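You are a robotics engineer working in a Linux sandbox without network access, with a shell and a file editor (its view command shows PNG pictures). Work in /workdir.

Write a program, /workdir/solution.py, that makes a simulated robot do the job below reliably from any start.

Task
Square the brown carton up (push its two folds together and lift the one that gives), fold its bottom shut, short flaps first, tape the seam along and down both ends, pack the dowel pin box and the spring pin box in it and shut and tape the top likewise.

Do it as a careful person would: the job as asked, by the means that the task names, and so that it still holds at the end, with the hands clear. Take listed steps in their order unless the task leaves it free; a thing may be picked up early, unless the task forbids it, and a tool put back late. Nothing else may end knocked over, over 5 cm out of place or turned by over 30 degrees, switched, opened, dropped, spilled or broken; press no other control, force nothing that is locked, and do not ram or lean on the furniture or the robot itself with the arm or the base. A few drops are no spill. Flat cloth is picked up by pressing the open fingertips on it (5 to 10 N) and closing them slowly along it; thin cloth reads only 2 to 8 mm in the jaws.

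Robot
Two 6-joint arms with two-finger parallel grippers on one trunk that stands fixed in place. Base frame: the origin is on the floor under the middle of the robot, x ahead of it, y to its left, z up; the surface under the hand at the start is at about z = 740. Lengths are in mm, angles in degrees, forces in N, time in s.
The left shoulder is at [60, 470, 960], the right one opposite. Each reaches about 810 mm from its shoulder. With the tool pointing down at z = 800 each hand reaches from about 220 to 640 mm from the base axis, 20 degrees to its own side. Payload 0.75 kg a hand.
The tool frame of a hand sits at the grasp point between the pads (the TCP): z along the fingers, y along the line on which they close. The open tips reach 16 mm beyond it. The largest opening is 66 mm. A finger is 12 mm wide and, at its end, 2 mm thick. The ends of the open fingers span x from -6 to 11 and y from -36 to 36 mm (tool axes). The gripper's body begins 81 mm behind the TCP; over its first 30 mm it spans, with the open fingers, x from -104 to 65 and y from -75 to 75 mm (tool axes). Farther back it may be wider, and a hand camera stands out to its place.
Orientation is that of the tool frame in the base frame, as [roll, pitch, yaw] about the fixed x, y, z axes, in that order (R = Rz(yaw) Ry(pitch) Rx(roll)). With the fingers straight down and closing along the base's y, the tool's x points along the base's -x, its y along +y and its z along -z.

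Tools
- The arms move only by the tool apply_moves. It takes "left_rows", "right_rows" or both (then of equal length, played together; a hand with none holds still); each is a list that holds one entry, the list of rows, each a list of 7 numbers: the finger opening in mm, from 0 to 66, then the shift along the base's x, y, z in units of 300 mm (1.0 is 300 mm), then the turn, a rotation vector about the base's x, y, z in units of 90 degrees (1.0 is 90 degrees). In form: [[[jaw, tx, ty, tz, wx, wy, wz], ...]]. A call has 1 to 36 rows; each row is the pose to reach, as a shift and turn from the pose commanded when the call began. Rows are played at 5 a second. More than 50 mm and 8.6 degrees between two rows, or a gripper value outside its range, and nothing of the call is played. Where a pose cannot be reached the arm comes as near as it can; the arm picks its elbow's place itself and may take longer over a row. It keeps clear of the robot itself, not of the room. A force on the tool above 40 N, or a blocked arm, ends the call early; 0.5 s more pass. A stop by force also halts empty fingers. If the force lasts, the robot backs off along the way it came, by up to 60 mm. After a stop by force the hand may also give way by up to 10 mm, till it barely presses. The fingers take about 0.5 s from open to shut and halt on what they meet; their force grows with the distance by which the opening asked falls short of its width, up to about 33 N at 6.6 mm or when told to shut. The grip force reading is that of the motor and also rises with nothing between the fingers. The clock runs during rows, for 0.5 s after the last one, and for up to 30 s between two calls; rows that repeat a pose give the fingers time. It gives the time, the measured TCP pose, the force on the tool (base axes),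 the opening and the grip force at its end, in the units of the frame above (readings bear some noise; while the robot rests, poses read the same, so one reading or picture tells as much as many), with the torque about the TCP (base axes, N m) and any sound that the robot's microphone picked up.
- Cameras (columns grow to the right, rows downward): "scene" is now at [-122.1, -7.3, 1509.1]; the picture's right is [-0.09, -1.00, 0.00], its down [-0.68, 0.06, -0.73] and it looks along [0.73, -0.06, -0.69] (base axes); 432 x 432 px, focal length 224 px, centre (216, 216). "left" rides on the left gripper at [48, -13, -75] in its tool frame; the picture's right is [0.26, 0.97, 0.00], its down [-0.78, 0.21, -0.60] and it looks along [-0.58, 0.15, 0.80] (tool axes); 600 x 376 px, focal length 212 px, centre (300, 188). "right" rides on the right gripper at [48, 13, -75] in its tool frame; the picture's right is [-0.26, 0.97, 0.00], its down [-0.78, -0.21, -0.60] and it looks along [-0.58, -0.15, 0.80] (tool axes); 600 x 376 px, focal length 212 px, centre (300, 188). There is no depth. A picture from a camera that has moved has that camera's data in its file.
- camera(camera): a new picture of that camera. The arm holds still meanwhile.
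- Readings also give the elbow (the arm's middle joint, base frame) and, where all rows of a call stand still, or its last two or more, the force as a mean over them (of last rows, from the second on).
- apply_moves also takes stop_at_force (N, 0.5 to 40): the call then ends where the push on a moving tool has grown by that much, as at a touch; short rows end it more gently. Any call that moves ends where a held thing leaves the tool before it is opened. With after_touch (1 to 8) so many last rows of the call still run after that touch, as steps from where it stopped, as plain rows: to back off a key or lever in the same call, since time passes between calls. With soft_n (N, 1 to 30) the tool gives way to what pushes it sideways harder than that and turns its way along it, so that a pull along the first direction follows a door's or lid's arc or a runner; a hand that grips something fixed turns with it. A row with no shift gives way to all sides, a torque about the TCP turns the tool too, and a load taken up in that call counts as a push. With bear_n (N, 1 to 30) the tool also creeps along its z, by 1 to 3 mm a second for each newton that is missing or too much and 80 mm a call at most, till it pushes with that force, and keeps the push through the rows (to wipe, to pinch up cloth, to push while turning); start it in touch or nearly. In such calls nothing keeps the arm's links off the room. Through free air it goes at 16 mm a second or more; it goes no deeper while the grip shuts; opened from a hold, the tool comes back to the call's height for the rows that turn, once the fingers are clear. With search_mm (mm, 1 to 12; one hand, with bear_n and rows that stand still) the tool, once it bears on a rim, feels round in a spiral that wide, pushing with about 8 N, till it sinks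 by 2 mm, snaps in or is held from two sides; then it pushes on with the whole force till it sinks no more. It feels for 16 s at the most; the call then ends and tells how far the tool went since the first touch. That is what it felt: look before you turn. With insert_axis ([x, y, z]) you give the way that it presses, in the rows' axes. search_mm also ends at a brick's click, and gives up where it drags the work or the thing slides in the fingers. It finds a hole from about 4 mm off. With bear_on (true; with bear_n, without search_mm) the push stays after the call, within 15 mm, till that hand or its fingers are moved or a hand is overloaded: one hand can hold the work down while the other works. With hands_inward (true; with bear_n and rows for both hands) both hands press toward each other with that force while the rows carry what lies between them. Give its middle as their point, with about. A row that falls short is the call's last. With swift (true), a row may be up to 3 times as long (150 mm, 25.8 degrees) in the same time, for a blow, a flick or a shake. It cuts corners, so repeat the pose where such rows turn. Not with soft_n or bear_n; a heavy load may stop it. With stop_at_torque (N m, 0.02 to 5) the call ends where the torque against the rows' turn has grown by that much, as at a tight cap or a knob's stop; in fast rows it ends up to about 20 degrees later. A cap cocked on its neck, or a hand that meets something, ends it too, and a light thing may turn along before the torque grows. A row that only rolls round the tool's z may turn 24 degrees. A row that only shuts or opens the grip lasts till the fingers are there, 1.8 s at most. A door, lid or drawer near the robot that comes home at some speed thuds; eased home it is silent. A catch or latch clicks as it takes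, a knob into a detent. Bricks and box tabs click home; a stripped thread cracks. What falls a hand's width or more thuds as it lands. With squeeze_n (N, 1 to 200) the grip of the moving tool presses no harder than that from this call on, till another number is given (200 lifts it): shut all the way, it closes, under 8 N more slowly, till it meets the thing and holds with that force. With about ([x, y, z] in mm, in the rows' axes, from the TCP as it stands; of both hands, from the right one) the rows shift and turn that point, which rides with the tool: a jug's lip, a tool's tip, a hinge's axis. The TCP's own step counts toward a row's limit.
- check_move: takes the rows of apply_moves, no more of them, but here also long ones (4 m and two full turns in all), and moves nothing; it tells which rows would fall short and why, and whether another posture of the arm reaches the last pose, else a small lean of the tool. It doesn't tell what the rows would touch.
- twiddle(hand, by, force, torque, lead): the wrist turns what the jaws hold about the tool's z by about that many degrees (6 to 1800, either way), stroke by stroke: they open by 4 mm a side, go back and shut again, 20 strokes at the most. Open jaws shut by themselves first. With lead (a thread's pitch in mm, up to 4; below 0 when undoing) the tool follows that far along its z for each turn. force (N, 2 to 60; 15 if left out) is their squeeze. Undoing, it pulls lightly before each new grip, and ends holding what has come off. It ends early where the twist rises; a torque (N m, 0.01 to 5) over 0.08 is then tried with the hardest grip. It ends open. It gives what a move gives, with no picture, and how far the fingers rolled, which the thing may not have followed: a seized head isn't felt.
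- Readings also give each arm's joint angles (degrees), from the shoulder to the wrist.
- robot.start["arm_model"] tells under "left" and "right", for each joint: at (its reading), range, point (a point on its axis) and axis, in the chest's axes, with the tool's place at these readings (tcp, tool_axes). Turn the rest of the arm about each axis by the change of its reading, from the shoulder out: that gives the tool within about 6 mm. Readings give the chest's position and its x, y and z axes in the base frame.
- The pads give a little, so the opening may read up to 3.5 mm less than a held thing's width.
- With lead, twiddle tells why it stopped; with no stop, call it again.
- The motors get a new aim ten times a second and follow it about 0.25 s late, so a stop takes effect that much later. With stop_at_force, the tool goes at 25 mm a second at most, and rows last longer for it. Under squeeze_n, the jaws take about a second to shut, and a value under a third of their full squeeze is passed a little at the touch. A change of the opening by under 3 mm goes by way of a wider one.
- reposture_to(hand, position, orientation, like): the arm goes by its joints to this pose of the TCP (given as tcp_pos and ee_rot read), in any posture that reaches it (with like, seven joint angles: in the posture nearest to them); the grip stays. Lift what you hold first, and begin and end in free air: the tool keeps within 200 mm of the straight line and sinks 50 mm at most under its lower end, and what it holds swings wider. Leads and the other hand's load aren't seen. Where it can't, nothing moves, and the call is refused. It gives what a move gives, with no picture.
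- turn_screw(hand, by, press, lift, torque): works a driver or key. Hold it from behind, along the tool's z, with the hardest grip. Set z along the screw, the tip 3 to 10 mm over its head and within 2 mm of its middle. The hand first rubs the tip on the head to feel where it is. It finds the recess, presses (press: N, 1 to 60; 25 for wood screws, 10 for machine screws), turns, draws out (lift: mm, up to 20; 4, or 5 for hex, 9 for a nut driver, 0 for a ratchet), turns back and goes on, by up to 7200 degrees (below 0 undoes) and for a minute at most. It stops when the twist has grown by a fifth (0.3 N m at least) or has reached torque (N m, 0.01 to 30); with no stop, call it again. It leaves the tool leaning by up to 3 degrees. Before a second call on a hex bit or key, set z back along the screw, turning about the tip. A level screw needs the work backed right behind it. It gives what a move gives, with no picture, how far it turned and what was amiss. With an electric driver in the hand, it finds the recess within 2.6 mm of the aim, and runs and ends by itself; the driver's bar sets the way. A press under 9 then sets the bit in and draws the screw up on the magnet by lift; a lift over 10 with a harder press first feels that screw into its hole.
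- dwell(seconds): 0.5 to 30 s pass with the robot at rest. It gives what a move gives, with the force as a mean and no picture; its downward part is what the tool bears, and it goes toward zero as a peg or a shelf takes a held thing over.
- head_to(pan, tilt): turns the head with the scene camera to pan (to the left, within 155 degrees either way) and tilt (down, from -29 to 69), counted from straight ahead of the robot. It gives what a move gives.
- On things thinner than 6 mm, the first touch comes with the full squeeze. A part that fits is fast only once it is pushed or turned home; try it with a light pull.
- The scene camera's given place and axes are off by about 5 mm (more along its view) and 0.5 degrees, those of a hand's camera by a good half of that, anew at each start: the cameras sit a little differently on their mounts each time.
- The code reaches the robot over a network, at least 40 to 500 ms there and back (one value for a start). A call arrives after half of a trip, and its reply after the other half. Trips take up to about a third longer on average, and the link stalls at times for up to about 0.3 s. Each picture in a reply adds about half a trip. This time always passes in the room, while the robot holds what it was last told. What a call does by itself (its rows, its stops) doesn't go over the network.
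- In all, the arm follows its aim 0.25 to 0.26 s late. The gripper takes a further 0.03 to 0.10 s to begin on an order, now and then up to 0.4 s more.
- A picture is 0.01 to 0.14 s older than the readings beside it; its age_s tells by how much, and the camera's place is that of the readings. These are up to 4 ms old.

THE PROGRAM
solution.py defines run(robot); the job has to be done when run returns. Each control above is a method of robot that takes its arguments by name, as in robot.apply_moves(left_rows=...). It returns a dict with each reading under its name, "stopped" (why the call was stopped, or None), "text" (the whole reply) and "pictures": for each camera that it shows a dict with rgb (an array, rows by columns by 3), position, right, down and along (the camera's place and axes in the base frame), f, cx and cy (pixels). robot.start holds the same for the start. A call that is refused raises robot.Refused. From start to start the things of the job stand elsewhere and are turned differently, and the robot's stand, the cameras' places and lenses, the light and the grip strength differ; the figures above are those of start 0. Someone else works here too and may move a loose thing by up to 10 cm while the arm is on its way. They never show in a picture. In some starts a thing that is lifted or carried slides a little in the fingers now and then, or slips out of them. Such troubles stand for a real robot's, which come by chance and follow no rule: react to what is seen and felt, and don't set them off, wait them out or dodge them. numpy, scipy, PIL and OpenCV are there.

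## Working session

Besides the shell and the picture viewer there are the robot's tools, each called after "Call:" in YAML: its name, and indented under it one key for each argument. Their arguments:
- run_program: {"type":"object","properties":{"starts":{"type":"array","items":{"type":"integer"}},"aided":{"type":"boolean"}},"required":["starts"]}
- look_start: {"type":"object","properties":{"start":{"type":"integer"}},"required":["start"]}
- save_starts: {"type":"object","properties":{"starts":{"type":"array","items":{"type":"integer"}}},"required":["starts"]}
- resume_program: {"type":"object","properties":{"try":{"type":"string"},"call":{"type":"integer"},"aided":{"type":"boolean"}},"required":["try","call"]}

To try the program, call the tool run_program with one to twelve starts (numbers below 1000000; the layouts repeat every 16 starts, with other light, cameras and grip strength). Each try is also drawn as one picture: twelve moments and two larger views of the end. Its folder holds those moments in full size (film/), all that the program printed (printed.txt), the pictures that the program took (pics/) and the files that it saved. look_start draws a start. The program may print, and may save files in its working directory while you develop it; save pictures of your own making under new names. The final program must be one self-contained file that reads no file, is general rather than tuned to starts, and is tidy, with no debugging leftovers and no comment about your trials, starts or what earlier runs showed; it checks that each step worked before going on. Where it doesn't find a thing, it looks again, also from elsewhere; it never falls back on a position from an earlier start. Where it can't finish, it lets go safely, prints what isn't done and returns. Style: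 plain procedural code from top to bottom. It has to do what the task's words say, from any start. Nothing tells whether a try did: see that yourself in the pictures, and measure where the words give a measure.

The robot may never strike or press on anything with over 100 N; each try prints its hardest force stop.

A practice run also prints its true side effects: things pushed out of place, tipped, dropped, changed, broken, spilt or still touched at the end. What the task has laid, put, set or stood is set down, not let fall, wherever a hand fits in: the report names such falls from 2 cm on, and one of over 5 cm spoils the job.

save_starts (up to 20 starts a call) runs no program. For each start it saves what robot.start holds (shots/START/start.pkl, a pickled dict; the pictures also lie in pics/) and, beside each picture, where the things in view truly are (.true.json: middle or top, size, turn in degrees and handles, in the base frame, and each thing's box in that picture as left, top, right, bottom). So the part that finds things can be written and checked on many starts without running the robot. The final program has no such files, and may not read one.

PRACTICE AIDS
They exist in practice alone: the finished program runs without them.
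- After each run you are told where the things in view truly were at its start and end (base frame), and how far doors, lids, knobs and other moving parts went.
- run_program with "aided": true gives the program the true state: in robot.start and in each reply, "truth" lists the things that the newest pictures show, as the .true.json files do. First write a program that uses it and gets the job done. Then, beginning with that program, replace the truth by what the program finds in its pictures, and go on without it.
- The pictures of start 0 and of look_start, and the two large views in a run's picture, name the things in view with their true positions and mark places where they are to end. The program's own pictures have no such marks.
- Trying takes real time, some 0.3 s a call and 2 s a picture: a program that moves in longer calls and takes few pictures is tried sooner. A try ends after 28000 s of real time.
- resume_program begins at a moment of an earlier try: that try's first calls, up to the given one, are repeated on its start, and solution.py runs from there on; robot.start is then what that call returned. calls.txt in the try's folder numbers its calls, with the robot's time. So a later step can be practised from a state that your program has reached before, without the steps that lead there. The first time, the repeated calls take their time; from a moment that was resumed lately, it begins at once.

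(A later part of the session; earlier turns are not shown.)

```bash
cd /workdir && cat exp/core.py
```

```text
import re
from contextlib import suppress
from itertools import product

import numpy as np
import cv2
from scipy.ndimage import map_coordinates
from scipy.optimize import least_squares
from scipy.spatial.transform import Rotation

X, Y, Z = np.eye(3)
HANDS = ("left", "right")
SIDE = {"left": 1, "right": -1}
SHOULDER = {h: np.array([60.0, 470 * SIDE[h], 960]) for h in HANDS}
LIMITS = np.array([[-172, 172], [-102, 68], [18, 175], [-172, 172], [-103, 124], [-172, 172]], float)
TOOL = np.array([[0, 0, 1], [0, 1, 0], [-1, 0, 0]], float)
SAG = np.array([0, 2.85, 1.05, 4.5, 1.3, 0])
FRICTION = np.array([0.15, 0.25, 0.36, 0.2, 0.27, 0.26])
FRICTION_LOAD = np.array([0, 1.6, 0.47, 0.6, 0, 0])
GIVE = np.array([0.26, 0.19, 0.2, 0.65, 0.54, 4])
LOAD_BEND = np.array([0, 0, 0, 17.5, 16, 0])
NO_LOAD = 0, np.zeros(3)

state = {"picture shift": np.zeros(2), "heard": ""}
arms = {h: {"load": NO_LOAD, "zero": np.zeros(6)} for h in HANDS}


class Trouble(Exception):
    """A step could not be done."""


def vec(*v):
    return np.array(v, float)


def unit(v):
    return np.asarray(v, float) / np.linalg.norm(v)


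def turn(axis, degrees):
    return Rotation.from_rotvec(unit(axis) * np.radians(degrees)).as_matrix()


def rotvec(R):
    return Rotation.from_matrix(R).as_rotvec()


def matrix(w):
    return Rotation.from_rotvec(w).as_matrix()


def angle(R):
    return np.degrees(np.linalg.norm(rotvec(R)))


def sin(d):
    return np.sin(np.radians(d))


def cos(d):
    return np.cos(np.radians(d))


def heading(d):
    return vec(cos(d), sin(d), 0)


def bearing(v):
    return np.degrees(np.arctan2(v[1], v[0]))


def wrap(d, period=360):
    return (d + period / 2) % period - period / 2


def frame(z, y):
    z = unit(z)
    y = unit(y - z * (y @ z))
    return np.column_stack([np.cross(y, z), y, z])


def rx(d):
    return np.array([[1, 0, 0], [0, cos(d), -sin(d)], [0, sin(d), cos(d)]])


def ry(d):
    return np.array([[cos(d), 0, sin(d)], [0, 1, 0], [-sin(d), 0, cos(d)]])


def rz(d):
    return np.array([[cos(d), -sin(d), 0], [sin(d), cos(d), 0], [0, 0, 1]])


# ---------------------------------------------------------------- arms

def links(hand, q, as_read=False):
    """TCP, tool axes, and each joint's axis and a point on it: where they truly are, or where the robot reads them."""
    s = SIDE[hand]
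    q = q if as_read else q + arms[hand]["zero"]
    shoulder = SHOULDER[hand]
    upper = rz(-s * q[0]) @ ry(q[1])
    elbow = shoulder + upper @ [60, 0, 300]
    fore = upper @ ry(q[2] - 90)
    wrist = elbow + 300 * fore[:, 0]
    rolled = fore @ rx(-s * q[3])
    end = rolled @ ry(q[4]) @ rx(-s * q[5])
    axes = np.array([-s * Z, upper[:, 1], upper[:, 1], -s * fore[:, 0], rolled[:, 1], -s * end[:, 0]])
    return wrist + 200 * end[:, 0], end @ TOOL, axes, np.array([shoulder, shoulder, elbow, wrist, wrist, wrist])


def solve(hand, p, R, near=None, flip=False, as_read=False):
    """Joint angles for a pose, in the posture nearest to near; None if it is too far away."""
    s = SIDE[hand]
    w = p - 200 * R[:, 2] - SHOULDER[hand]
    d, a = np.linalg.norm(w), np.hypot(60, 300)
    c1, c2 = (a * a + d * d - 9e4) / (2 * a * d), (a * a + 9e4 - d * d) / (600 * a)
    if max(abs(c1), abs(c2)) > 1:
        return None
    offset = np.degrees(np.arctan2(60, 300))
    q1 = np.degrees(np.arctan2(np.hypot(w[0], w[1]), w[2]) - np.arccos(c1)) - offset
    q2 = 180 - np.degrees(np.arccos(c2)) + offset
    M = (rz(bearing(w)) @ ry(q1 + q2 - 90)).T @ R @ TOOL.T
    q = vec(-s * bearing(w), q1, q2, -s * np.degrees(np.arctan2(M[1, 0], -M[2, 0])),
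            np.degrees(np.arccos(np.clip(M[0, 0], -1, 1))), -s * np.degrees(np.arctan2(M[0, 1], M[0, 2])))
    both = wrap(np.array([q, q * [1, 1, 1, 1, -1, 1] + [0, 0, 0, 180, 0, 180]]) - (0 if as_read else arms[hand]["zero"]))
    if near is None:
        return both[int(flip)]
    return min((near + wrap(c - near) for c in both), key=lambda c: np.abs(c - near).sum())


def slack(q):
    return -99 if q is None else np.minimum(q - LIMITS[:, 0], LIMITS[:, 1] - q).min()


def room(hand, poses, flip=False):
    """The least distance (degrees) from a joint's end, a straight wrist or a stretched elbow along a chain of poses."""
    q, least = None, 99
    for pose in poses:
        q = solve(hand, pose[0], pose[1], q, flip)
        least = min(least, slack(q))
        if q is None:
            break
        least = min(least, (-q[4] if flip else q[4]) - 5, (q[2] - 24) / 4)
    return least


def call(name, **args):
    reply = getattr(state["robot"], name)(**args)
    if "left_tcp_pos" in reply:
        state["reading"] = reply
    state["heard"] += str(reply.get("heard", ""))
    return reply


def reading(hand, name):
    return np.array(state["reading"][hand + "_" + name], float)


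def pose_of(hand):
    return reading(hand, "tcp_pos"), Rotation.from_euler("xyz", reading(hand, "ee_rot"), degrees=True).as_matrix()


def levers(hand, q, point, force=-Z):
    """The torque (N m) that a force at a point of the tool has about each joint."""
    p, R, axes, points = links(hand, q)
    return np.einsum("ij,ij->i", np.cross(p + R @ point - points, force), axes) / 1000


def joints(hand):
    """The measured joint angles, with the bend that the hand's load adds beyond the motors."""
    q = solve(hand, *pose_of(hand), reading(hand, "joint angles")[[0, 1, 3, 4, 5, 6]], as_read=True)
    mass, point = arms[hand]["load"]
    return q + mass * LOAD_BEND * levers(hand, q, point)


def felt(hand):
    return links(hand, joints(hand))[:2]


def goal_of(hand):
    return links(hand, arms[hand]["q"])[:2]


def lag(hand):
    return goal_of(hand)[0] - felt(hand)[0]


def adopt(hand):
    """Take the measured pose as both goal and command, as the robot does after a stop."""
    arms[hand].update(q=joints(hand), sent=pose_of(hand), way=np.zeros(6), bias=np.zeros(6), trim=np.zeros(3),
                      push=np.zeros(3))


def command(hand):
    """The pose to ask for so that the soft joints come to rest at the goal."""
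    arm = arms[hand]
    mass, point = arm["load"]
    own, load = levers(hand, arm["q"], -100 * Z), mass * levers(hand, arm["q"], point)
    droop = SAG * own + (9.81 * GIVE + LOAD_BEND) * load - GIVE * levers(hand, arm["q"], 16 * Z, arm["push"])
    q = arm["q"] + arm["bias"] - droop + (FRICTION + FRICTION_LOAD * np.abs(own + 0.5 * load)) * arm["way"]
    p, R = links(hand, np.clip(q, LIMITS[:, 0] - 2, LIMITS[:, 1] + 1), as_read=True)[:2]
    return p + arm["trim"], R


def between(a, b, t):
    return a[0] + (b[0] - a[0]) * t, matrix(rotvec(b[1] @ a[1].T) * t) @ a[1]


def steps(a, b, step, turn_step):
    return max(1, int(np.ceil(max(np.linalg.norm(b[0] - a[0]) / step, angle(b[1] @ a[1].T) / turn_step) - 1e-6)))


def play(plan, hold=0, pushes=None, may_stop=False, loose=False, **options):
    """Play equally long lists of joint goals; False if the robot stopped early and that was allowed.

    With loose, the rows go on when something slides out from between the fingers."""
    rows = {h: [arms[h]["sent"]] for h in plan}
    count = len(next(iter(plan.values())))
    for k in range(count):
        aims = {}
        for h in plan:
            arm = arms[h]
            if pushes and h in pushes:
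                arm["push"] = arm["push"] + (pushes[h] - arm["push"]) / (count - k)
            arm["way"] = np.clip(arm["way"] + (plan[h][k] - arm["q"]) / 0.15, -1, 1)
            arm["q"] = plan[h][k]
            aims[h] = command(h)
        n = max(steps(rows[h][-1], aims[h], 49, 8.4) for h in plan)
        for h in plan:
            last = rows[h][-1]
            rows[h] += [between(last, aims[h], (i + 1) / n) for i in range(n)]
    rows = {h: r[1:] + r[-1:] * hold for h, r in rows.items()}
    first = 0
    while first < len(next(iter(rows.values()))):
        args = {}
        for h, r in rows.items():
            p0, R0 = arms[h]["sent"]
            part = r[first:first + 36]
            args[h + "_rows"] = [[[float(arms[h]["jaw"]), *((p - p0) / 300).round(6).tolist(),
                                   *(rotvec(R @ R0.T) / (np.pi / 2)).round(6).tolist()] for p, R in part]]
            arms[h]["sent"] = part[-1]
        reply = call("apply_moves", **args, **options)
        slipped = re.search(r"row (\d+).*left the tool", reply["stopped"] or "")
        if slipped and loose:
            for h in plan:
                arms[h]["sent"] = pose_of(h)
            first += int(slipped.group(1))
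        elif reply["stopped"] or "out of reach" in reply["text"]:
            for h in plan:
                adopt(h)
            if may_stop:
                return False
            raise Trouble(reply["stopped"] or "a pose was out of reach")
        else:
            first += 36
    return True


def move(left=None, right=None, step=30, turn_step=6, hold=0, **options):
    """Straight moves through poses (position, axes); None keeps what the hand has."""
    routes = {h: r if isinstance(r, list) else [r] for h, r in zip(HANDS, (left, right)) if r is not None}
    plan = {h: [arms[h]["q"]] for h in routes}
    now = {h: goal_of(h) for h in routes}
    for k in range(max(map(len, routes.values()))):
        then = {}
        for h, r in routes.items():
            pose = (*r[min(k, len(r) - 1)], None, None)
            then[h] = tuple(now[h][i] if pose[i] is None else pose[i] for i in range(2))
        n = max(steps(now[h], then[h], step, turn_step) for h in routes)
        for h in routes:
            for i in range(n):
                q = solve(h, *between(now[h], then[h], (i + 1) / n), plan[h][-1])
                if slack(q) < 0:
                    raise Trouble(f"the {h} hand cannot reach {then[h][0].round()}")
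                plan[h].append(q)
        now = then
    return play({h: p[1:] for h, p in plan.items()}, hold, **options)


def shift(left=None, right=None, **options):
    return move(*[None if d is None else (goal_of(h)[0] + d,) for h, d in zip(HANDS, (left, right))], **options)


def posture(hand, pose, flip=False):
    q = solve(hand, *pose, flip=flip)
    if slack(q) < 0:
        raise Trouble(f"the {hand} hand cannot reach {pose[0].round()}")
    return q


def sweep(ends):
    """Go to joint angles through free air: the TCP along a line where it can, the wrist by its joints."""
    lines = {h: (goal_of(h)[0], links(h, q)[0]) for h, q in ends.items()}
    n = 1 + int(max(max(np.abs(q - arms[h]["q"]).max() / 7, np.linalg.norm(lines[h][1] - lines[h][0]) / 35)
                    for h, q in ends.items()))
    plan = {h: [] for h in ends}
    for h, (p0, p1) in lines.items():
        for t in np.arange(1, n + 1) / n:
            mixed = arms[h]["q"] + (ends[h] - arms[h]["q"]) * t
            for _ in range(3):
                tcp, _, axes, points = links(h, mixed)
                J = np.radians(np.cross(axes[:3], tcp - points[:3]).T)
                mixed[:3] += np.linalg.solve(J.T @ J + 0.3 * np.eye(3), J.T @ (p0 + (p1 - p0) * t - tcp))
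                mixed = np.clip(mixed, LIMITS[:, 0], LIMITS[:, 1])
            plan[h].append(mixed)
    return play(plan)


def swing(left=None, right=None, flip=False):
    return sweep({h: posture(h, pose, flip) for h, pose in zip(HANDS, (left, right)) if pose is not None})


def repose(hand, q, splits=3):
    """Let the robot go to joint angles by its own way, in parts if it must; this also sets its command anew."""
    arm = arms[hand]
    before = dict(arm)
    arm.update(way=np.clip((q - arm["q"]) / 0.15, -1, 1), q=q, bias=np.zeros(6), trim=np.zeros(3), push=np.zeros(3))
    p, R = arm["sent"] = command(hand)
    try:
        call("reposture_to", hand=hand, position=p.tolist(), like=np.insert(q, 2, 0).tolist(),
             orientation=Rotation.from_matrix(R).as_euler("xyz", degrees=True).tolist())
    except state["robot"].Refused as refusal:
        arm.update(before)
        if not splits:
            raise Trouble(f"the {hand} arm cannot change its posture") from refusal
        midway = (q + arm["q"]) / 2
        midway[4] = np.copysign(max(abs(midway[4]), 25), q[4])
        repose(hand, midway, splits - 1)
        repose(hand, q, splits - 1)


def settle(*hands, tolerance=2, tries=2):
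    """Take out what is left between goal and reading, in free air."""
    for _ in range(tries):
        off = [h for h in hands if np.linalg.norm(lag(h)) > tolerance]
        if not off:
            return
        for h in off:
            arm = arms[h]
            error = arm["q"] - joints(h)
            matters = np.abs(error) > [0.12, 0.12, 0.15, 0.3, 0.3, 0.5]
            arm["bias"] = arm["bias"] + 0.7 * error * matters
            arm["way"] = np.where(matters, np.sign(error), arm["way"])
        play({h: [arms[h]["q"]] for h in off})


def jaws(left=None, right=None, wait=3, **options):
    hands = [h for h, j in zip(HANDS, (left, right)) if j is not None]
    for h, j in zip(HANDS, (left, right)):
        if j is not None:
            arms[h]["jaw"] = j
    return play({h: [arms[h]["q"]] for h in hands}, wait, **options)


def press(left=None, right=None, rows=5, hold=0):
    """Let the hands push with these forces (N) where they stand, raising them row by row."""
    ends = {h: f for h, f in zip(HANDS, (left, right)) if f is not None}
    return play({h: [arms[h]["q"]] * rows for h in ends}, hold, ends)
```

```bash
cd /workdir && cat exp/flow.py
```

```text
# ---------------------------------------------------------------- keeping track of things

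OUTLOOKS = {"pan": 5, "tilt": 52}, {"pan": -12, "tilt": 57}, {"pan": 22, "tilt": 46}
COLOURS = {"dowel pin box": "blue", "spring pin box": "yellow"}
UNFOLDED, AJAR, SHUT = np.zeros(4), vec(90, 48, 90, 48), np.full(4, 90.0)
GUN_ASIDE = vec(455, 159, TABLE + 29), np.eye(3)

known = {"up": 0, "bottom shut": False, "folds": UNFOLDED, "walls": (2,), "courses": (70, 110), "slots": {}, "doubts": []}
places = {}


def search(find):
    """What find makes of the scene camera's picture, or else of those with the head turned elsewhere."""
    found = find(look())
    for outlook in OUTLOOKS[1:]:
        if found is None:
            call("head_to", **outlook)
            found = find(look())
            call("head_to", **OUTLOOKS[0])
    return found


def layout(case):
    """Whether the carton lies, and whether the end that is down or far is shut."""
    return case["up"] == 0, case["up"] > 0 or (case["up"] == 0 and case["bottom shut"])


def fit_as(view, **changes):
    case = {**known, **changes}
    return fit_carton(view, *layout(case), case["folds"], case["walls"], case["courses"])


def see_carton(**changes):
    """Find the carton, expecting it as it was but for these changes; its pose."""
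    def find(view):
        known.setdefault("view", view)
        for courses in (known["courses"], (0, 45, 90, 135)):
            guess, _, wrong = fit_as(view, courses=courses)
            print('   fit',I(guess) if guess is not None else None,f'{wrong:.2f}',vs_truth(guess)) #d
            if wrong < 0.22:
                return guess
        return None

    known.update(changes)
    known.pop("view", None)
    guess = search(find)
    if guess is None:
        raise Trouble("the carton was not found")
    facets = carton_facets(guess, *layout(known))
    known.update(pose=stance(*guess[:3], known["up"]), courses=(guess[2],), wall=guess[3], seen_folds=guess[4:],
                 corners=np.concatenate([facets[:, 0], facets.sum(1), facets[:, :2].sum(1), facets[:, ::2].sum(1)]))
    return known["pose"]


def check_unmoved():
    """Trouble if card shows next to the carton where the last look at it showed none."""
    before, outline = known["view"], outline_of(known["view"], known["corners"])
    bare = cv2.erode((tan_of(before) < -0.3).astype(np.uint8), np.ones((3, 3))) * cv2.dilate(outline, np.ones((61, 61)))
    news = cv2.erode((tan_of(look()) > 0.5) * bare, np.ones((2, 2))).sum()
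    if news>10: print('   news',news) #d
    if news > 110:
        raise Trouble("the carton has been moved")


def closer_look(hand, find, expected, period):
    """A thing's pose as the hand's camera sees it from just above; Trouble if it has been moved."""
    seen = find(look(hand), expected) or raised(expected, -3)
    print('   closer',I(seen[0]-expected[0]),round(wrap(course_of(seen)-course_of(expected),period)),I(FIT)) #d
    if (apart(seen, expected, period) > (30, 20)).any():
        raise Trouble("what the hand came for has been moved")
    return vec(*seen[0][:2], np.clip(seen[0][2], expected[0][2] - 7, expected[0][2] + 3)), seen[1]


def obstacles():
    corners = (known["corners"] - known["pose"][0]) @ known["pose"][1]
    return [(known["pose"], corners.min(0), corners.max(0)), ((0 * Z, np.eye(3)), (-400, -700, 0), (178, 700, 838)),
            ((0 * Z, np.eye(3)), (0, -900, 0), (900, 900, TABLE))]


def within_grasp(gun):
    grip = handle_pose(within_roll(gun, lambda g: [handle_pose(g, 20)]), 20)
    return abs(course_of(gun)) < 40 and room("left", [grip, raised(grip, 130)]) > 0 and clearance(grip, HAND_SHAPE, obstacles()) > 5


def right_fallen_gun():
    """Find the gun however it lies, look at it from above too, and lay it down where it belongs."""
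    gun = search(lambda view: find_fallen_gun([view]))
    if gun is None:
        raise Trouble("the tape gun was not found")
    scene, along = look(), heading(course_of(gun))
    above = [reachable("left", fingertips(placed(gun, 90 * X) * [1, 1, 0] + 1000 * Z, -Z, side * along)) for side in (1, -1)]
    jaws(66, wait=0)
    come_over({"left": max(above, key=lambda pose: room("left", [pose]))})
    print('   fallen',I(gun[0]),I(100*gun[1][2]),I(FIT),gtruth()) #d
    gun = find_fallen_gun([scene, look("left")], gun) or gun
    print('   fallen',I(gun[0]),I(100*gun[1][2]),I(FIT),round(course_of(gun))) #d
    park("left")
    relay_gun(gun, gun_rest(), obstacles())


def see_gun(tries=3):
    """Find the gun on the table. It belongs where it was first seen, or where someone else has put it since."""
    last = places.get("gun")
    gun = search(lambda view: find_gun(view, last))
    if "gun's home" in places and not last and not (gun and within_grasp(gun)):
        if not tries:
            raise Trouble("the tape gun does not lie as it should")
        right_fallen_gun()
        return see_gun(tries - 1)
    if gun is None:
        raise Trouble("the tape gun was not found")
    if "gun's home" not in places or (last and apart(gun, last)[0] > 25):
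        places["gun's home"] = gun
    places["gun"] = gun
    print('   gun',I(gun[0]),round(course_of(gun)),gun_vs_truth(gun)) #d
    return gun


def see_held_gun(expected):
    hold = search(lambda view: find_held_gun(view, expected))
    if hold is None:
        raise Trouble("the tape gun does not hang right in the hand")
    print('   hold',I(hold[0]),I(np.degrees(rotvec(hold[1]@GUN_HOLD[1].T))),'true',hang_true(),I(FIT)) #d
    return hold


def box_finder(name):
    """A search for a box that leaves the carton and the roll of tape out of account."""
    def find(view, near):
        carton, middle = known["pose"], known["corners"].mean(0)
        others = [middle + 1.08 * (known["corners"] - middle), placed(places["gun"], ROLL)]
        box = find_box(view, COLOURS[name], near, 1 - np.maximum(*[outline_of(view, points) for points in others]))
        beside = box and (np.abs((box[0] - carton[0]) @ rz(course_of(carton)))[:2] > (115, 85)).any()
        return box if beside else None

    return find


def see_box(name):
    """Find a box on the table, with the hands' cameras if the carton hides it; None if no camera shows it."""
    find, last = box_finder(name), places.get(name)
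    box = find(look(), last)
    for hand in HANDS[::-1] if last and last[0][1] < 0 else HANDS:
        if box is None:
            jaws(**{hand: 66}, wait=0)
            come_over({hand: fingertips(vec(480, 150 * SIDE[hand], 1000), X * sin(15) - Z * cos(15), Y)})
            box = find(look(hand), last)
            park(hand)
    box = box or search(lambda view: find(view, last))
    if box:
        places[name] = vec(*box[0][:2], BOX_TOP), box[1]
    print('   box',name[:3],box and I(box[0]),box_vs_truth(name,box)) #d
    return box and places[name]


def seam_taped():
    """Whether tape shows along the seam and down both ends."""
    pose = known["pose"]
    t = pose[1][:, 0]
    left, top = np.cross(Z, t), pose[0] + TOP * Z
    stations = np.arange(-90, 91, 15)
    deeper, brighter = tape_contrast(known["view"], top + stations[:, None] * t, left)
    bare = deeper < 0.12
    gaps = bare[stations > 10].any() or (bare & (brighter < 0.03)).sum() > 3
    near = tape_contrast(known["view"], top - 104 * t - np.arange(20, 45, 6)[:, None] * Z, left)[0].mean()
    outlook = fingertips(top + 138 * t + 24 * left, -0.8 * t - 0.25 * left - 0.55 * Z, Z - 0.7 * t)
    jaws(66, wait=0)
    come_over({"left": outlook})
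    move(outlook)
    far = tape_contrast(look("left"), top + 104 * t - np.arange(12, 25, 4)[:, None] * Z, left)[0].mean()
    park("left")
    print('   tape',I(100*deeper),I(100*brighter[:7]),'gaps',int(gaps),f'near {near:.2f} far {far:.2f}') #d
    return not gaps and near > 0.1 and far > 0.25


# ---------------------------------------------------------------- the steps of the job

def let_go():
    """Stop pushing, open the fingers on whatever they hold, and take the hands away."""
    for hand in HANDS:
        arms[hand].update(push=0 * Z, trim=0 * Z, load=NO_LOAD)
        opening = reading(hand, "opening")
        jaws(**{hand: min(opening + 12, 66) if opening > arms[hand]["jaw"] + 1 else arms[hand]["jaw"]}, may_stop=True, squeeze_n=200)
        p, R = felt(hand)
        if p[2] < 1000:
            move(**{hand: reachable(hand, (p + 20 * Z - 25 * R[:, 2], R), arms[hand]["q"][4] < 0)}, step=10, may_stop=True)
    park()


def gun_rest():
    """Where the gun lies between its uses: at home, unless the carton needs that place."""
    return places["gun's home"] if places["gun's home"][0][1] > 150 else GUN_ASIDE


def use_gun(gun, then, work=None):
    """Take the gun, do some work with it, and lay it down again whatever happens."""
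    try:
        take_gun(gun)
        if work:
            work()
    finally:
        if arms["left"]["load"] is not NO_LOAD:
            places.pop("gun", None)
            if holds("left", 22, 6):
                move(hover("left", goal_of("left"), height=1080), step=15, may_stop=True)
                put_gun(then)
    see_gun()


def bring(place, within, aim=None):
    """Slew the standing carton to a place unless it is there within so many mm and degrees."""
    aim = aim or place
    for firmness in (1, 1.35, 1.7):
        if (apart(known["pose"], place) < within).all():
            return
        slew(known["pose"], aim, firmness)
        see_carton(courses=(course_of(known["pose"]), course_of(aim)))
        aim = aim[0], rz(np.clip(course_of(place) - course_of(known["pose"]), -8, 8)) @ place[1]


def work_place(up):
    return stance(333, -35, 91, up)


def lay_flat_ready():
    """Slide the flat carton to where both hands have room beside its folds."""
    y = min(gun_rest()[0][1] - 180, 50) - 170
    box_sides = [placed(places[name], BOX_OUTLINE)[:, 0].min() for name in COLOURS if name in places and abs(places[name][0][1] - y) < 220]
    spot = flat_pose(max(300, min([475] + box_sides) - 130), y, 90)
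    for _ in range(3):
        tube = known["pose"]
        flat = flat_pose(*(tube[0] - 70 * (1 - cos(known["wall"])) * tube[1][:, 0])[:2], course_of(tube))
        if (apart(flat, spot) < (22, 8)).all():
            break
        slide_flat(flat, spot)
        see_carton(courses=(course_of(tube), 90))
    if (apart(flat, spot) > (45, 15)).any():
        raise Trouble("the flat carton did not slide to its place")


def note_boxes():
    view = look()
    for name in COLOURS:
        box = box_finder(name)(view, places.get(name))
        if box:
            places[name] = box
        print('   box',name[:3],box and I(box[0]),box_vs_truth(name,box)) #d


def get_ready(attempt):
    see_gun()
    note_boxes()
    lay_flat_ready()
    calibrate(known["pose"])
    for name in ("gun", "gun's home"):
        del places[name]
    see_carton()
    see_gun()
    note_boxes()


def clear_gun_away(attempt):
    if gun_rest() is GUN_ASIDE:
        use_gun(see_gun(), GUN_ASIDE)


def square_carton(attempt):
    known["walls"] = (4, 35, 85) if attempt else (2,)
    if known["wall"] < 50:
        lay_flat_ready()
    if known["wall"] < 78:
        tube, wall = known["pose"], known["wall"]
        known["walls"] = 4, 35, 85
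        square_up(tube, wall, (3.5, 4.3, 2.8)[attempt % 3])
        see_carton()
    if known["wall"] < 78:
        raise Trouble("the carton did not stay square")
    known["walls"] = (90,)


def turn_over(motion, end, folds):
    """Give the carton a quarter turn, and see whether it looks more as it should now or as it did before."""
    up, proof = int(round(end[1][2, 2])), 0.97
    after = {"up": up, "folds": folds, "courses": (course_of(end),)}
    try:
        motion(known["pose"], end)
    except Trouble as trouble:
        print(f"While turning the carton over: {trouble}")
        let_go()
        proof = 1.035
    view = look()
    print('   turned',round(fit_as(view, **after)[1]/fit_as(view)[1],2)) #d
    if fit_as(view, **after)[1] < proof * fit_as(view)[1]:
        raise Trouble("the carton did not turn over")
    see_carton(**after)


def stand_on_top(attempt):
    turn_over(stand_up, stance(340, -45, 88, -1), UNFOLDED)


def lay_on_side(attempt):
    bring(stance(345, -45, 88, -1), (25, 10))
    turn_over(lay_down, stance(365, -45, 90, 0), UNFOLDED)


def stand_on_bottom(attempt):
    turn_over(stand_up, stance(326, -30, 87, 1), UNFOLDED)


def bend_flaps(motion, flaps, folds, least, most, attempt):
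    """Do a motion on two of the flaps, and see that they stay within these angles; a second time it has to do."""
    bring(work_place(known["up"]), (42, 11))
    motion(known["pose"])
    expected = known["folds"].copy()
    expected[flaps] = folds
    see_carton(folds=expected)
    seen = known["seen_folds"][flaps]
    if not attempt and ((seen < least) | (seen > most)).any():
        raise Trouble("a flap did not stay where it was bent")


def shut_short_flaps(attempt):
    bend_flaps(fold_short_flaps, [0, 2], 90, 55, 180, attempt)


def shut_long_flaps(attempt):
    bend_flaps(lambda pose: fold_long_flaps(pose, known["up"] > 0), [1, 3], 48, 22, 180, attempt)


def open_short_flaps(attempt):
    bend_flaps(spread_short_flaps, [0, 2], -20, -90, 10, attempt)


def open_long_flaps(attempt):
    bend_flaps(spread_long_flaps, [1, 3], (-65, -20), -120, (-50, 0), attempt)


def tape(attempt):
    if not attempt:
        known["strips"] = 0
    if "gun" not in places:
        see_gun()
    place = taping_place(known["up"])
    bring(place, (32, 6), (place[0] + (known["up"] > 0) * vec(6, -6, 0), place[1]))
    gun = see_gun()
    hold_flaps(known["pose"])
    use_gun(gun, gun_rest(), lambda: tape_seam(known["pose"]))
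    see_carton(folds=SHUT)
    if known["seen_folds"][1::2].min() < 70:
        known["folds"] = AJAR
        raise Trouble("the tape does not hold the flaps")
    known["bottom shut"] = True
    known["strips"] += 1
    if (state["strip torn"] and known["strips"] == 1) or not seam_taped():
        if known["strips"] < 3:
            raise Trouble("the tape is not all there")
        known["doubts"].append("a seam is held by tape, but tape was not seen all along it")


def choose_box():
    """The box that is best fetched next, and the plan for it."""
    boxes = {name: see_box(name) or places.get(name) for name in COLOURS if name not in known["slots"]}
    if not any(boxes.values()):
        raise Trouble("a box was not found")
    fixed = gun_blocks(places["gun"]) + open_carton_blocks(known["pose"])
    plans = {name: plan_fetch(box, fixed + [box_block(b) for b in boxes.values() if b and b is not box]) for name, box in boxes.items() if box}
    name = max(plans, key=lambda n: plans[n][0])
    if len(plans[name]) == 1:
        raise Trouble(f"the {name} is out of reach")
    print('   plan',name[:3],plans[name][1],I(plans[name][2][:2]),round(plans[name][4])) #d
    return name, *plans[name][1:4]


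def pack_box(attempt):
    bring(work_place(1), (42, 11))
    name, hand, spot, back = choose_box()
    for _ in range(3):
        if np.linalg.norm((spot - places[name][0])[:2]) > 1:
            rake(hand, places[name], spot)
            places[name] = spot, places[name][1]
            check_unmoved()
            name, hand, spot, back = choose_box()
    slot = -sum(known["slots"].values()) or SIDE[hand]
    grip = take_box(hand, places.pop(name), back, box_finder(name))
    try:
        check_unmoved()
        stow_box(hand, grip, known["pose"], slot, 28 if known["slots"] else 24)
    except Trouble:
        if holds(hand, 45, 5) and arms[hand]["load"] is not NO_LOAD:
            put_box_back(hand, grip)
        raise
    pose = see_carton()
    inside = find_packed_box(known["view"], pose, (vec(*pose[0][:2], BOX_TOP + 10) + 26 * slot * pose[1][:, 0], rz(course_of(pose) + 90)))
    print('   in',inside and I((inside[0]-pose[0])@pose[1]),boxes_in()) #d
    if inside is None and see_box(name):
        raise Trouble(f"the {name} is not in the carton")
    known["slots"][name] = slot


def put_gun_home(attempt):
    gun, home = see_gun(), places["gun's home"]
    if (apart(gun, home) > (30, 26)).any():
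        if gun_rest() is GUN_ASIDE:
            bring(stance(345, -95, 88, 1), (30, 12))
        use_gun(gun, home)


STEPS = (("getting ready", get_ready), ("clearing the work place", clear_gun_away), ("squaring the carton up", square_carton),
         ("standing it bottom up", stand_on_top), ("folding the bottom's short flaps", shut_short_flaps),
         ("folding the bottom's long flaps", shut_long_flaps), ("taping the bottom", tape), ("laying the carton down", lay_on_side),
         ("standing it upright", stand_on_bottom), ("spreading the short flaps", open_short_flaps),
         ("spreading the long flaps", open_long_flaps), ("packing the first box", pack_box), ("packing the second box", pack_box),
         ("folding the top's short flaps", shut_short_flaps), ("folding the top's long flaps", shut_long_flaps),
         ("taping the top", tape), ("putting the tape gun back", put_gun_home))


def persist(name, step, tries=5):
    """Do a step; after trouble, let go, look again and do it anew. False if it could not be done."""
    for attempt in range(tries):
        try:
            if attempt or "view" not in known:
                let_go()
                see_carton()
            step(attempt)
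            return True
        except (Trouble, state["robot"].Refused) as trouble:
            print(f"Trouble while {name}: {trouble}")
            where() #d
    return False


def run(robot):
    state.update(robot=robot, reading=robot.start)
    for hand in HANDS:
        adopt(hand)
        arms[hand]["jaw"] = 66
    begin(robot) #d
    call("head_to", **OUTLOOKS[0])
    for k, (name, step) in enumerate(STEPS):
        if not stage(k,name): continue #d
        if not persist(name, step):
            print("Not done: " + ", ".join(name for name, _ in STEPS[k:]))
            with suppress(Trouble, robot.Refused):
                let_go()
            return
    print("Not sure: " + "; ".join(known["doubts"]) if known["doubts"] else "The carton is packed, shut and taped.")
```

```bash
cd /workdir && sed -n 1,430p exp/job.py
```

```text
# ---------------------------------------------------------------- hands

PARK = vec(20, 0, 88)
TABLE = 740
HALF_LONG, HALF_WIDE, HALF_HIGH, FLAP = 101.75, 71.75, 50.5, 71
SHORT_HINGE, TOP = 46.5, 52.3
HEIGHTS = {-1: TABLE + HALF_HIGH + FLAP, 0: TABLE + 73.5, 1: TABLE + 55}
FLAT_TOP, BOX_TOP = TABLE + 10, TABLE + 34


def stance(x, y, course, up):
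    """The carton's pose on the table: open top down (-1), lying with an open end toward the robot (0) or top up (1)."""
    a = heading(course)
    c = up * Z if up else np.cross(Z, a)
    return vec(x, y, HEIGHTS[up]), np.column_stack([a, np.cross(c, a), c])


def flat_pose(x, y, course):
    return vec(x, y, FLAT_TOP), rz(course - 90)


def course_of(pose):
    return bearing(pose[1][:, 0])


def apart(a, b, period=360):
    """How far two poses on the table are from each other: in mm and in degrees."""
    return vec(np.linalg.norm((a[0] - b[0])[:2]), abs(wrap(course_of(a) - course_of(b), period)))


def fingertips(point, along, closing):
    R = frame(along, closing)
    return point - 16 * R[:, 2], R


def tip_of(hand):
    p, R = felt(hand)
    return p + 16 * R[:, 2]


def raised(pose, height):
    return pose[0] + height * Z, pose[1]


def reachable(hand, pose, flip=False, need=8, most=60):
    """The pose, leaning about the fingertips toward the shoulder as far as the arm's reach asks."""
    across, tip = np.cross(Z, SHOULDER[hand] - pose[0]), pose[0] + 16 * pose[1][:, 2]
    options = [turn(across, lean) @ pose[1] for lean in range(0, most + 1, 2)]
    return max(((tip - 16 * R[:, 2], R) for R in options), key=lambda o: min(slack(solve(hand, *o, flip=flip)), need))


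def hover(hand, pose, flip=False, height=1010):
    return reachable(hand, raised(pose, max(height - pose[0][2], 0)), flip)


def parked(q):
    return np.r_[PARK, q[3:]]


def park(*hands):
    """Lift the hands and take them out of the way and out of the picture."""
    hands = hands or HANDS
    move(**{h: hover(h, goal_of(h), arms[h]["q"][4] < 0) for h in hands})
    sweep({h: parked(arms[h]["q"]) for h in hands})


def come_over(poses, flip=False, height=1010):
    """From where they are parked, bring the hands over these poses."""
    ends = {h: posture(h, hover(h, pose, flip, height), flip) for h, pose in poses.items()}
    for h, q in ends.items():
        repose(h, parked(q))
    sweep(ends)


def approach(poses, flip=False, height=1010):
    """Come over the carton, and see that it is still where it was."""
    come_over(poses, flip, height)
    check_unmoved()


def holds(hand, width, tolerance):
    return abs(reading(hand, "opening") - width) < tolerance


def touch_down(*hands):
    """Go on lowering the hands till they meet something; the heights at which their tips then read."""
    free = list(hands)
    for _ in range(8):
        before = {h: tip_of(h)[2] for h in free}
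        shift(**{h: -3.5 * Z for h in free})
        free = [h for h in free if before[h] - tip_of(h)[2] > 1.4 or lag(h)[2] > -3]
        if not free:
            return {h: tip_of(h)[2] for h in hands}
    raise Trouble("the fingers found nothing to touch")


# ---------------------------------------------------------------- matching the arms and the scene camera

SHOWINGS = (20, 20, -45), (70, 40, 45), (45, 10, -45), (62, -30, 45)
ZERO_MEAN, ZERO_SPREAD = vec(0, 0.5, -0.3, 0, 0.5, 0), vec(1.3, 0.7, 0.7, 3.2, 1.8, 4)


def showing_pose(hand, eye, flat, lean_in, back, roll):
    """Open fingertips on the line from the scene camera to the flat carton, the hand's bulky side turned away."""
    sight = flat[0] + vec(15, 75 * SIDE[hand], 0) - eye
    along = turn(Y, back) @ turn(X, -SIDE[hand] * lean_in) @ -Z
    closing = turn(along, SIDE[hand] * roll) @ np.cross(sight, along)
    return reachable(hand, fingertips(eye + sight * (890 - eye[2]) / sight[2], along, closing))


def calibrate(flat):
    """Show each hand to the scene camera in several postures, and work out the joints' zeros and the picture's shift."""
    empty, sightings = look(), []
    jaws(66, 66, wait=0)
    for hand in HANDS:
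        poses = [showing_pose(hand, empty["eye"], flat, *how) for how in SHOWINGS]
        come_over({hand: poses[0]})
        for pose in poses:
            swing(**{hand: pose})
            call("dwell", seconds=0.5)
            tips, match = find_fingertips(look(), empty, felt(hand))
            if match<0.8: print('   cal',hand,round(match,2),(tips-project(empty,placed(felt(hand),FINGERTIPS))).ravel()) #d
            if match > 0.7:
                sightings.append((hand, joints(hand), tips))
        park(hand)
    if min(sum(h == hand for h, *_ in sightings) for hand in HANDS) < 2:
        raise Trouble("the fingers were not seen well enough")
    fit_zeros(empty, sightings)


def fit_zeros(view, sightings):
    """Arms like these are set up so that an upright tool is read about right; each joint by itself may be far off."""
    upright = {h: posture(h, (vec(350, 150 * SIDE[h], 900), frame(-Z, Y))) for h in HANDS}

    def errors(unknowns):
        zeros, picture_shift = dict(zip(HANDS, unknowns[:12].reshape(2, 6))), unknowns[12:]
        parts = [picture_shift / 1.8]
        for h in HANDS:
            parts += [(zeros[h] - ZERO_MEAN) / ZERO_SPREAD, (links(h, upright[h] + zeros[h])[0] - links(h, upright[h])[0] + 4 * Z) / 4.5]
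        for h, q, tips in sightings:
            off = (project(view, placed(links(h, q + zeros[h]), FINGERTIPS)) + picture_shift - tips).ravel() / 0.5
            parts.append(off / (1 + off ** 2 / 6) ** 0.25)
        return np.concatenate(parts)

    fit = least_squares(errors, np.zeros(14))
    for h, zero in zip(HANDS, fit.x[:12].reshape(2, 6)):
        arms[h]["zero"] = arms[h]["zero"] + zero
    state["picture shift"] = state["picture shift"] + fit.x[12:]
    print('   zeros',fit.x[:6],fit.x[6:12],fit.x[12:],round(fit.cost,1)) #d


# ---------------------------------------------------------------- squaring up

def slide_flat(start, end):
    """Press the fingertips of both hands on the flat carton, turn it square and slide it to a place."""
    def tips(pose, height=0):
        return {h: reachable(h, fingertips(pose[0] + pose[1] @ vec(-25, 115 * SIDE[h], height), -Z, Y), need=10) for h in HANDS}

    square = vec(end[0][0], start[0][1] + 0.25 * (end[0][1] - start[0][1]), FLAT_TOP), end[1]
    path = [between(a, b, t) for a, b in ((start, square), (square, end)) for t in (0.25, 0.5, 0.75, 1)]
    jaws(0, 0, wait=0)
    come_over(tips(start))
    move(**tips(start, 25))
    settle(*HANDS)
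    check_unmoved()
    move(**tips(start), step=6)
    press(-8 * Z, -8 * Z)
    move(**{h: [tips(pose)[h] for pose in path] for h in HANDS}, step=10, turn_step=3)
    st('slid') #d
    press(0 * Z, 0 * Z, rows=2)
    move(**tips(end, 40), step=10)
    park()


def square_up(tube, wall, poke_at):
    """Push the two folds together, lift the right one, and fold the tube past square so that it stays square."""
    v = tube[1][:, 0]
    fold = vec(*tube[0][:2], 0) + (100 + 70 * cos(wall)) * v
    level, beside = {h: TABLE for h in HANDS}, {h: 0 for h in HANDS}
    begin = wall - 5 if wall > 12 else poke_at

    def poke(hand, across, height, lean):
        along = -Z * cos(lean) - SIDE[hand] * v * sin(lean)
        return fingertips(fold + (across + beside[hand]) * v + (level[hand] + height) * Z, along, np.cross(np.cross(v, Z), along))

    def left(opened, gap=0):
        t = np.clip((opened - 35) / 40, 0, 1)
        return poke("left", gap + 1 + 3 * t, 14 * t, 37 + 15 * t)

    def right(opened, gap=0):
        lean = np.interp(opened, [25, 55], [37, 27])
        return poke("right", -201 - gap - 140 * cos(opened), np.interp(opened, [75, 105], [140, 145]) * sin(opened), lean)

    def thrust(opened):
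        diagonal = unit(v * (200 + 140 * cos(opened)) - Z * 140 * sin(opened))
        return np.interp(opened, [15, 40, 100], [14, 7, 5]) * diagonal - 5 * Z * (opened > 105)

    def feel_folds():
        for gap in (6, 2, -2, -6, -10):
            move(left(begin, gap), right(begin, gap), step=4)
            give = (lag("right") - lag("left")) @ v
            if give > 8:
                beside.update({h: SIDE[h] * (gap + (give - 10) / 2) for h in HANDS})
                return
        raise Trouble("the fingers did not meet the folds")

    def open_to(*angles):
        for opened in angles:
            force = thrust(opened)
            if opened > begin:
                move(left(opened), right(opened), step=6, turn_step=3, pushes={"left": -(force @ v) * v, "right": force})

    jaws(0, 0, wait=0)
    wide = {"left": left(0, 22), "right": right(0, 22)}
    come_over(wide)
    move(**{h: raised(p, 30) for h, p in wide.items()}, step=20)
    check_unmoved()
    move(**{h: raised(p, 5) for h, p in wide.items()}, step=20)
    level.update(touch_down(*HANDS))
    move(left(begin, 20), right(begin, 20))
    settle(*HANDS, tolerance=1.2)
    if begin < 9:
        feel_folds()
    move(left(begin), right(begin), step=4)
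    press(-(thrust(begin) @ v) * v, (thrust(begin) @ v) * v)
    st(f'push {I(level.values())} {I(beside.values())}') #d
    span = np.linalg.norm(tip_of("left") - tip_of("right"))
    open_to(9, 16, 25, 35)
    print('   span',round(span),round(np.linalg.norm(tip_of("left") - tip_of("right")))) #d
    if begin < 9 and np.linalg.norm(tip_of("left") - tip_of("right")) > span - 8:
        move(left(0, 16), right(35, 50), step=8, pushes={h: 0 * Z for h in HANDS})
        raise Trouble("the fold did not lift")
    open_to(47, 60, 75, 90, 105)
    press(right=thrust(106), rows=2)
    move([raised(left(105, 16), 40), raised(left(105, 65), 70)], step=12, pushes={"left": 0 * Z})
    for opened in (115, 123, 129, 133, 137, 141):
        moved = move(right=right(opened), step=6, pushes={"right": thrust(opened)}, may_stop=True)
        if not moved or (opened > 125 and lag("right") @ v > 3):
            break
    st(f'arc {opened} h {tip_of("right")[2]-level["right"]:.0f}',['right']) #d
    call("dwell", seconds=4)
    for opened in (125, 110, 95):
        move(right=right(opened), step=8, pushes={"right": thrust(opened) * (opened - 95) / 40})
    move(right=raised(right(90, 25), 25), step=10)
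    park()


# ---------------------------------------------------------------- turning the carton

def clamp(hand, pose, line, tilt, spot, squeeze):
    """Open fingertips on an end wall, closing along a line and at a spot given in the carton's axes."""
    p, R = pose
    out, closing = SIDE[hand] * R[:, 0], R @ line
    up = np.cross(out, closing)
    up *= np.sign(up[2])
    along = -out * cos(tilt) - up * sin(tilt)
    side = np.sign(np.cross(along, closing)[2])
    return fingertips(p + R @ spot + out * (103.5 - squeeze), along, side * closing)


def carry(poses, lift, line, tilt, spot, squeeze, flip=False, jaw=66):
    """Take the carton between both hands through poses."""
    start, end = poses[0], poses[-1]
    path = [start, start, start, raised(start, lift)]
    for a, b in zip(poses, poses[1:]):
        parts = steps(a, b, 40, 9)
        path += [raised(between(a, b, t), lift * (1 + 0.7 * sin(180 * t))) for t in np.arange(1, parts + 1) / parts]
    path += [raised(end, min(lift, 10)), raised(end, 1)]

    def both(pose, depth):
        return {h: clamp(h, pose, line, tilt, spot, depth) for h in HANDS}

    def wide_of(pose):
        """Both hands off the end walls, as far as the robot's base plate leaves room."""
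        fits = (gap for gap in (50, 40, 32) if all(placed(p, FINGER_SHAPE)[:, 0].min() > 205 for p in both(pose, -gap).values()))
        return both(pose, -next(fits, 25))

    jaws(jaw, jaw, wait=0)
    approach(wide_of(start), flip)
    move(**{h: [wide_of(start)[h], both(start, -25)[h]] for h in HANDS})
    settle(*HANDS)
    for h in HANDS:
        arms[h]["trim"] = SIDE[h] * 0.6 * squeeze * start[1][:, 0]
    for k, pose in enumerate(path):
        move(**both(pose, squeeze), step=12 if 0 < k < len(path) - 1 else 6, turn_step=4)
        dbg_carry(k,pose,len(path)) #d
        a = pose[1][:, 0]
        if (tip_of("left") - tip_of("right")) @ a < 190 - squeeze / 2 and k > 1:
            raise Trouble("the carton is not firm between the hands")
        lags = {h: lag(h) for h in HANDS}
        preload = np.mean([-SIDE[h] * (lags[h] + arms[h]["trim"]) @ a for h in HANDS])
        gap = (lags["left"] - lags["right"]) @ a / 2
        for h in HANDS:
            arms[h]["trim"] = arms[h]["trim"] + 0.6 * (lags[h] + SIDE[h] * (preload - squeeze - gap) * a)
            arms[h]["trim"][2] = max(arms[h]["trim"][2], -5)
    move(**both(end, 0), step=4)
    for h in HANDS:
        arms[h]["trim"] = np.zeros(3)
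    move(**both(end, -25), step=5)
    move(**wide_of(end), step=10)
    park()


def slew(start, end, firmness):
    """Turn and shift the standing carton: the empty one clear of the table, the upright one pushed endwise if it can be."""
    lift, squeeze, poses = 6, 4, [start, end]
    if start[1][2, 2] > 0:
        way = end[0] - start[0]
        via = (end[0], start[1]) if abs(way @ start[1][:, 0]) > abs(way @ end[1][:, 0]) else (start[0], end[1])
        lift, squeeze, poses = 1, 8, [start, via, end]
    carry(poses, lift, Y, 62, start[1].T @ (25 * Z), squeeze * firmness)


def lay_down(start, end):
    """A quarter turn of the taped carton that brings its open top toward the robot."""
    top = unit(end[1].T @ Z + start[1].T @ Z)
    carry([start, end], 30, np.cross(X, top), 38, 10 * Z + end[1].T @ (5 * Z), 9, flip=True, jaw=24)


def stand_up(start, end):
    """Pinch the upper flap of the lying carton's near end and raise that end, the far edge sliding on the table."""
    courses = course_of(start), course_of(end)
    far = end[0][2] - TABLE
    edges = [vec(*pose[0][:2], TABLE) + d * heading(course - 90) for pose, course, d in zip((start, end), courses, (far, -73.5))]

    def pinch(tipped, tilt, sign, depth=28):
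        t = np.clip((tipped - 15) / 65, 0, 1)
        a = heading(courses[0] + t * (courses[1] - courses[0]))
        ahead = np.cross(a, Z)
        edge = edges[0] + t * (edges[1] - edges[0]) + (3 - 5 * t + 8 * sin(180 * t)) * Z
        hinge = edge + turn(a, tipped) @ (145 * Z - (far + HALF_HIGH) * ahead)
        R = turn(a, tilt)
        return fingertips(hinge - (FLAP - depth) * R @ ahead, R @ (ahead * cos(20) + a * sin(20)), sign * R @ Z)

    def route(sign):
        p, R = pinch(0, 25, sign)
        astride = p + vec(0, 0, -22), R
        return [(astride[0] - 60 * np.cross(start[1][:, 0], Z), R), astride,
                *[pinch(tipped, max(25, 8 + 0.94 * tipped), sign) for tipped in range(10, 91, 10)]]

    flip, way = max(((flip, route(sign)) for sign in (1, -1) for flip in (False, True)), key=lambda o: room("right", o[1], o[0]))
    jaws(right=66, wait=0)
    approach({"right": way[0]}, flip)
    move(right=way[0], step=20)
    settle("right")
    move(right=way[1:3], step=8)
    jaws(right=0, wait=4)
    if not holds("right", 3, 2):
        raise Trouble("the fingers did not get the flap")
    for pose in way[3:]:
        move(right=pose, step=12, turn_step=4)
    st('end',['right']); cs() #d
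    jaws(right=40)
    shift(right=-50 * way[-1][1][:, 2], step=12)
    park("right")


# ---------------------------------------------------------------- flaps

def short_flap_pose(hand, pose, radius, fold, lean, opening=66):
    """The inner one of the open fingers on a short flap that is folded inward by so many degrees."""
    a = pose[1][:, 0]
    out = SIDE[hand] * a
    tip = pose[0] + out * (HALF_LONG - radius * sin(fold)) + Z * (SHORT_HINGE + radius * cos(fold)) + 8 * np.cross(a, Z)
    p, R = fingertips(tip, -Z * cos(lean) - out * sin(lean), a)
    return p + SIDE[hand] * R[:, 1] * opening / 2, R


def long_flap_pose(hand, pose, radius, fold, lean, aslant=0.7):
    """Shut fingertips on a long flap that is folded inward by so many degrees."""
    a = pose[1][:, 0]
    out = SIDE[hand] * np.cross(Z, a)
    along = -Z - out * np.tan(np.radians(lean)) - aslant * SIDE[hand] * a
    tip = pose[0] + out * (HALF_WIDE - radius * sin(fold)) + Z * (HALF_HIGH + radius * cos(fold))
    return reachable(hand, fingertips(tip, along, np.cross(along, -out)), need=14, most=30)


def flap_routes(place, pose, way, right_way=None):
    return {h: [place(h, pose, *w) for w in ways] for h, ways in zip(HANDS, (way, right_way or way))}


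def begin_at(routes, jaw, height):
    """Bring both hands down to the first poses of their routes."""
    first = {h: route[0] for h, route in routes.items()}
    jaws(jaw, jaw, wait=0)
    approach(first, height=height)
    move(**first, step=15)
    settle(*HANDS)


def fold_short_flaps(pose):
    """Push each short flap in while the other hand backs the carton; pinch both so that they spring back to about level."""
    def go(hands, *way, **options):
        move(**{h: [short_flap_pose(h, pose, *w) for w in way] for h in hands}, **options)

    inward = (50, -22, 34), (45, -6, 32), (42, 15, 30), (40, 45, 25), (38, 70, 20), (37, 90, 15), (38, 112, 12)
    astride = 46, 128, 8
    begin_at(flap_routes(short_flap_pose, pose, [(40, -70, 42)], [(62, -45, 34)]), 66, pose[0][2] + 160)
    go(["left"], (10, -30, 42), step=6)
    go(["right"], *inward, step=5)
    go(["right"], (40, 70, 15), (50, 20, 25), (40, -50, 38), (28, -115, 42), step=12)
    go(["right"], (13, -155, 42), step=6)
    go(["left"], (26, -65, 42), (56, -45, 34), step=10)
    go(["left"], *inward, astride, step=5)
    go(["right"], (28, -115, 42), (45, -40, 35), (60, 20, 20), step=12)
    go(["right"], (45, 50, 15), (38, 90, 12), (38, 112, 10), astride, step=5)
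    for opening in (50, 36, 24, 16, 11):
        jaws(opening, opening, wait=1, loose=True)
    call("dwell", seconds=3)
    st('pinch'); cs() #d
    jaws(24, 24, wait=2, loose=True)
    jaws(66, 66, wait=2, loose=True)
    go(HANDS, (38, 112, 10), (30, 90, 10), (90, 10, 20), step=12)
    park()


def fold_long_flaps(pose, spread):
    """Fold the near flap in while the right hand backs the carton, then the far one while the left holds it down."""
    def go(hand, *way, force=0, step=5):
        fold = way[-1][1]
        push = force * (SIDE[hand] * np.cross(pose[1][:, 0], Z) * cos(fold) - Z * sin(fold))
        move(**{hand: [long_flap_pose(hand, pose, *w) for w in way]}, step=step, pushes={hand: push})

    near = [(88, -85, 40), (66, -82, 40), (60, -62, 38), (54, -42, 33), (48, -24, 28)] if spread else [(54, -32, 28)]
    lean = 38 if spread else 22
    beside = pose[0] - 135 * spread * pose[1][:, 0], pose[1]
    begin_at({"left": [long_flap_pose("left", pose, *near[0])], "right": [long_flap_pose("right", beside, 36, -70, lean)]},
             0, pose[0][2] + 160)
    go("right", (36, -70, lean), step=15)
```

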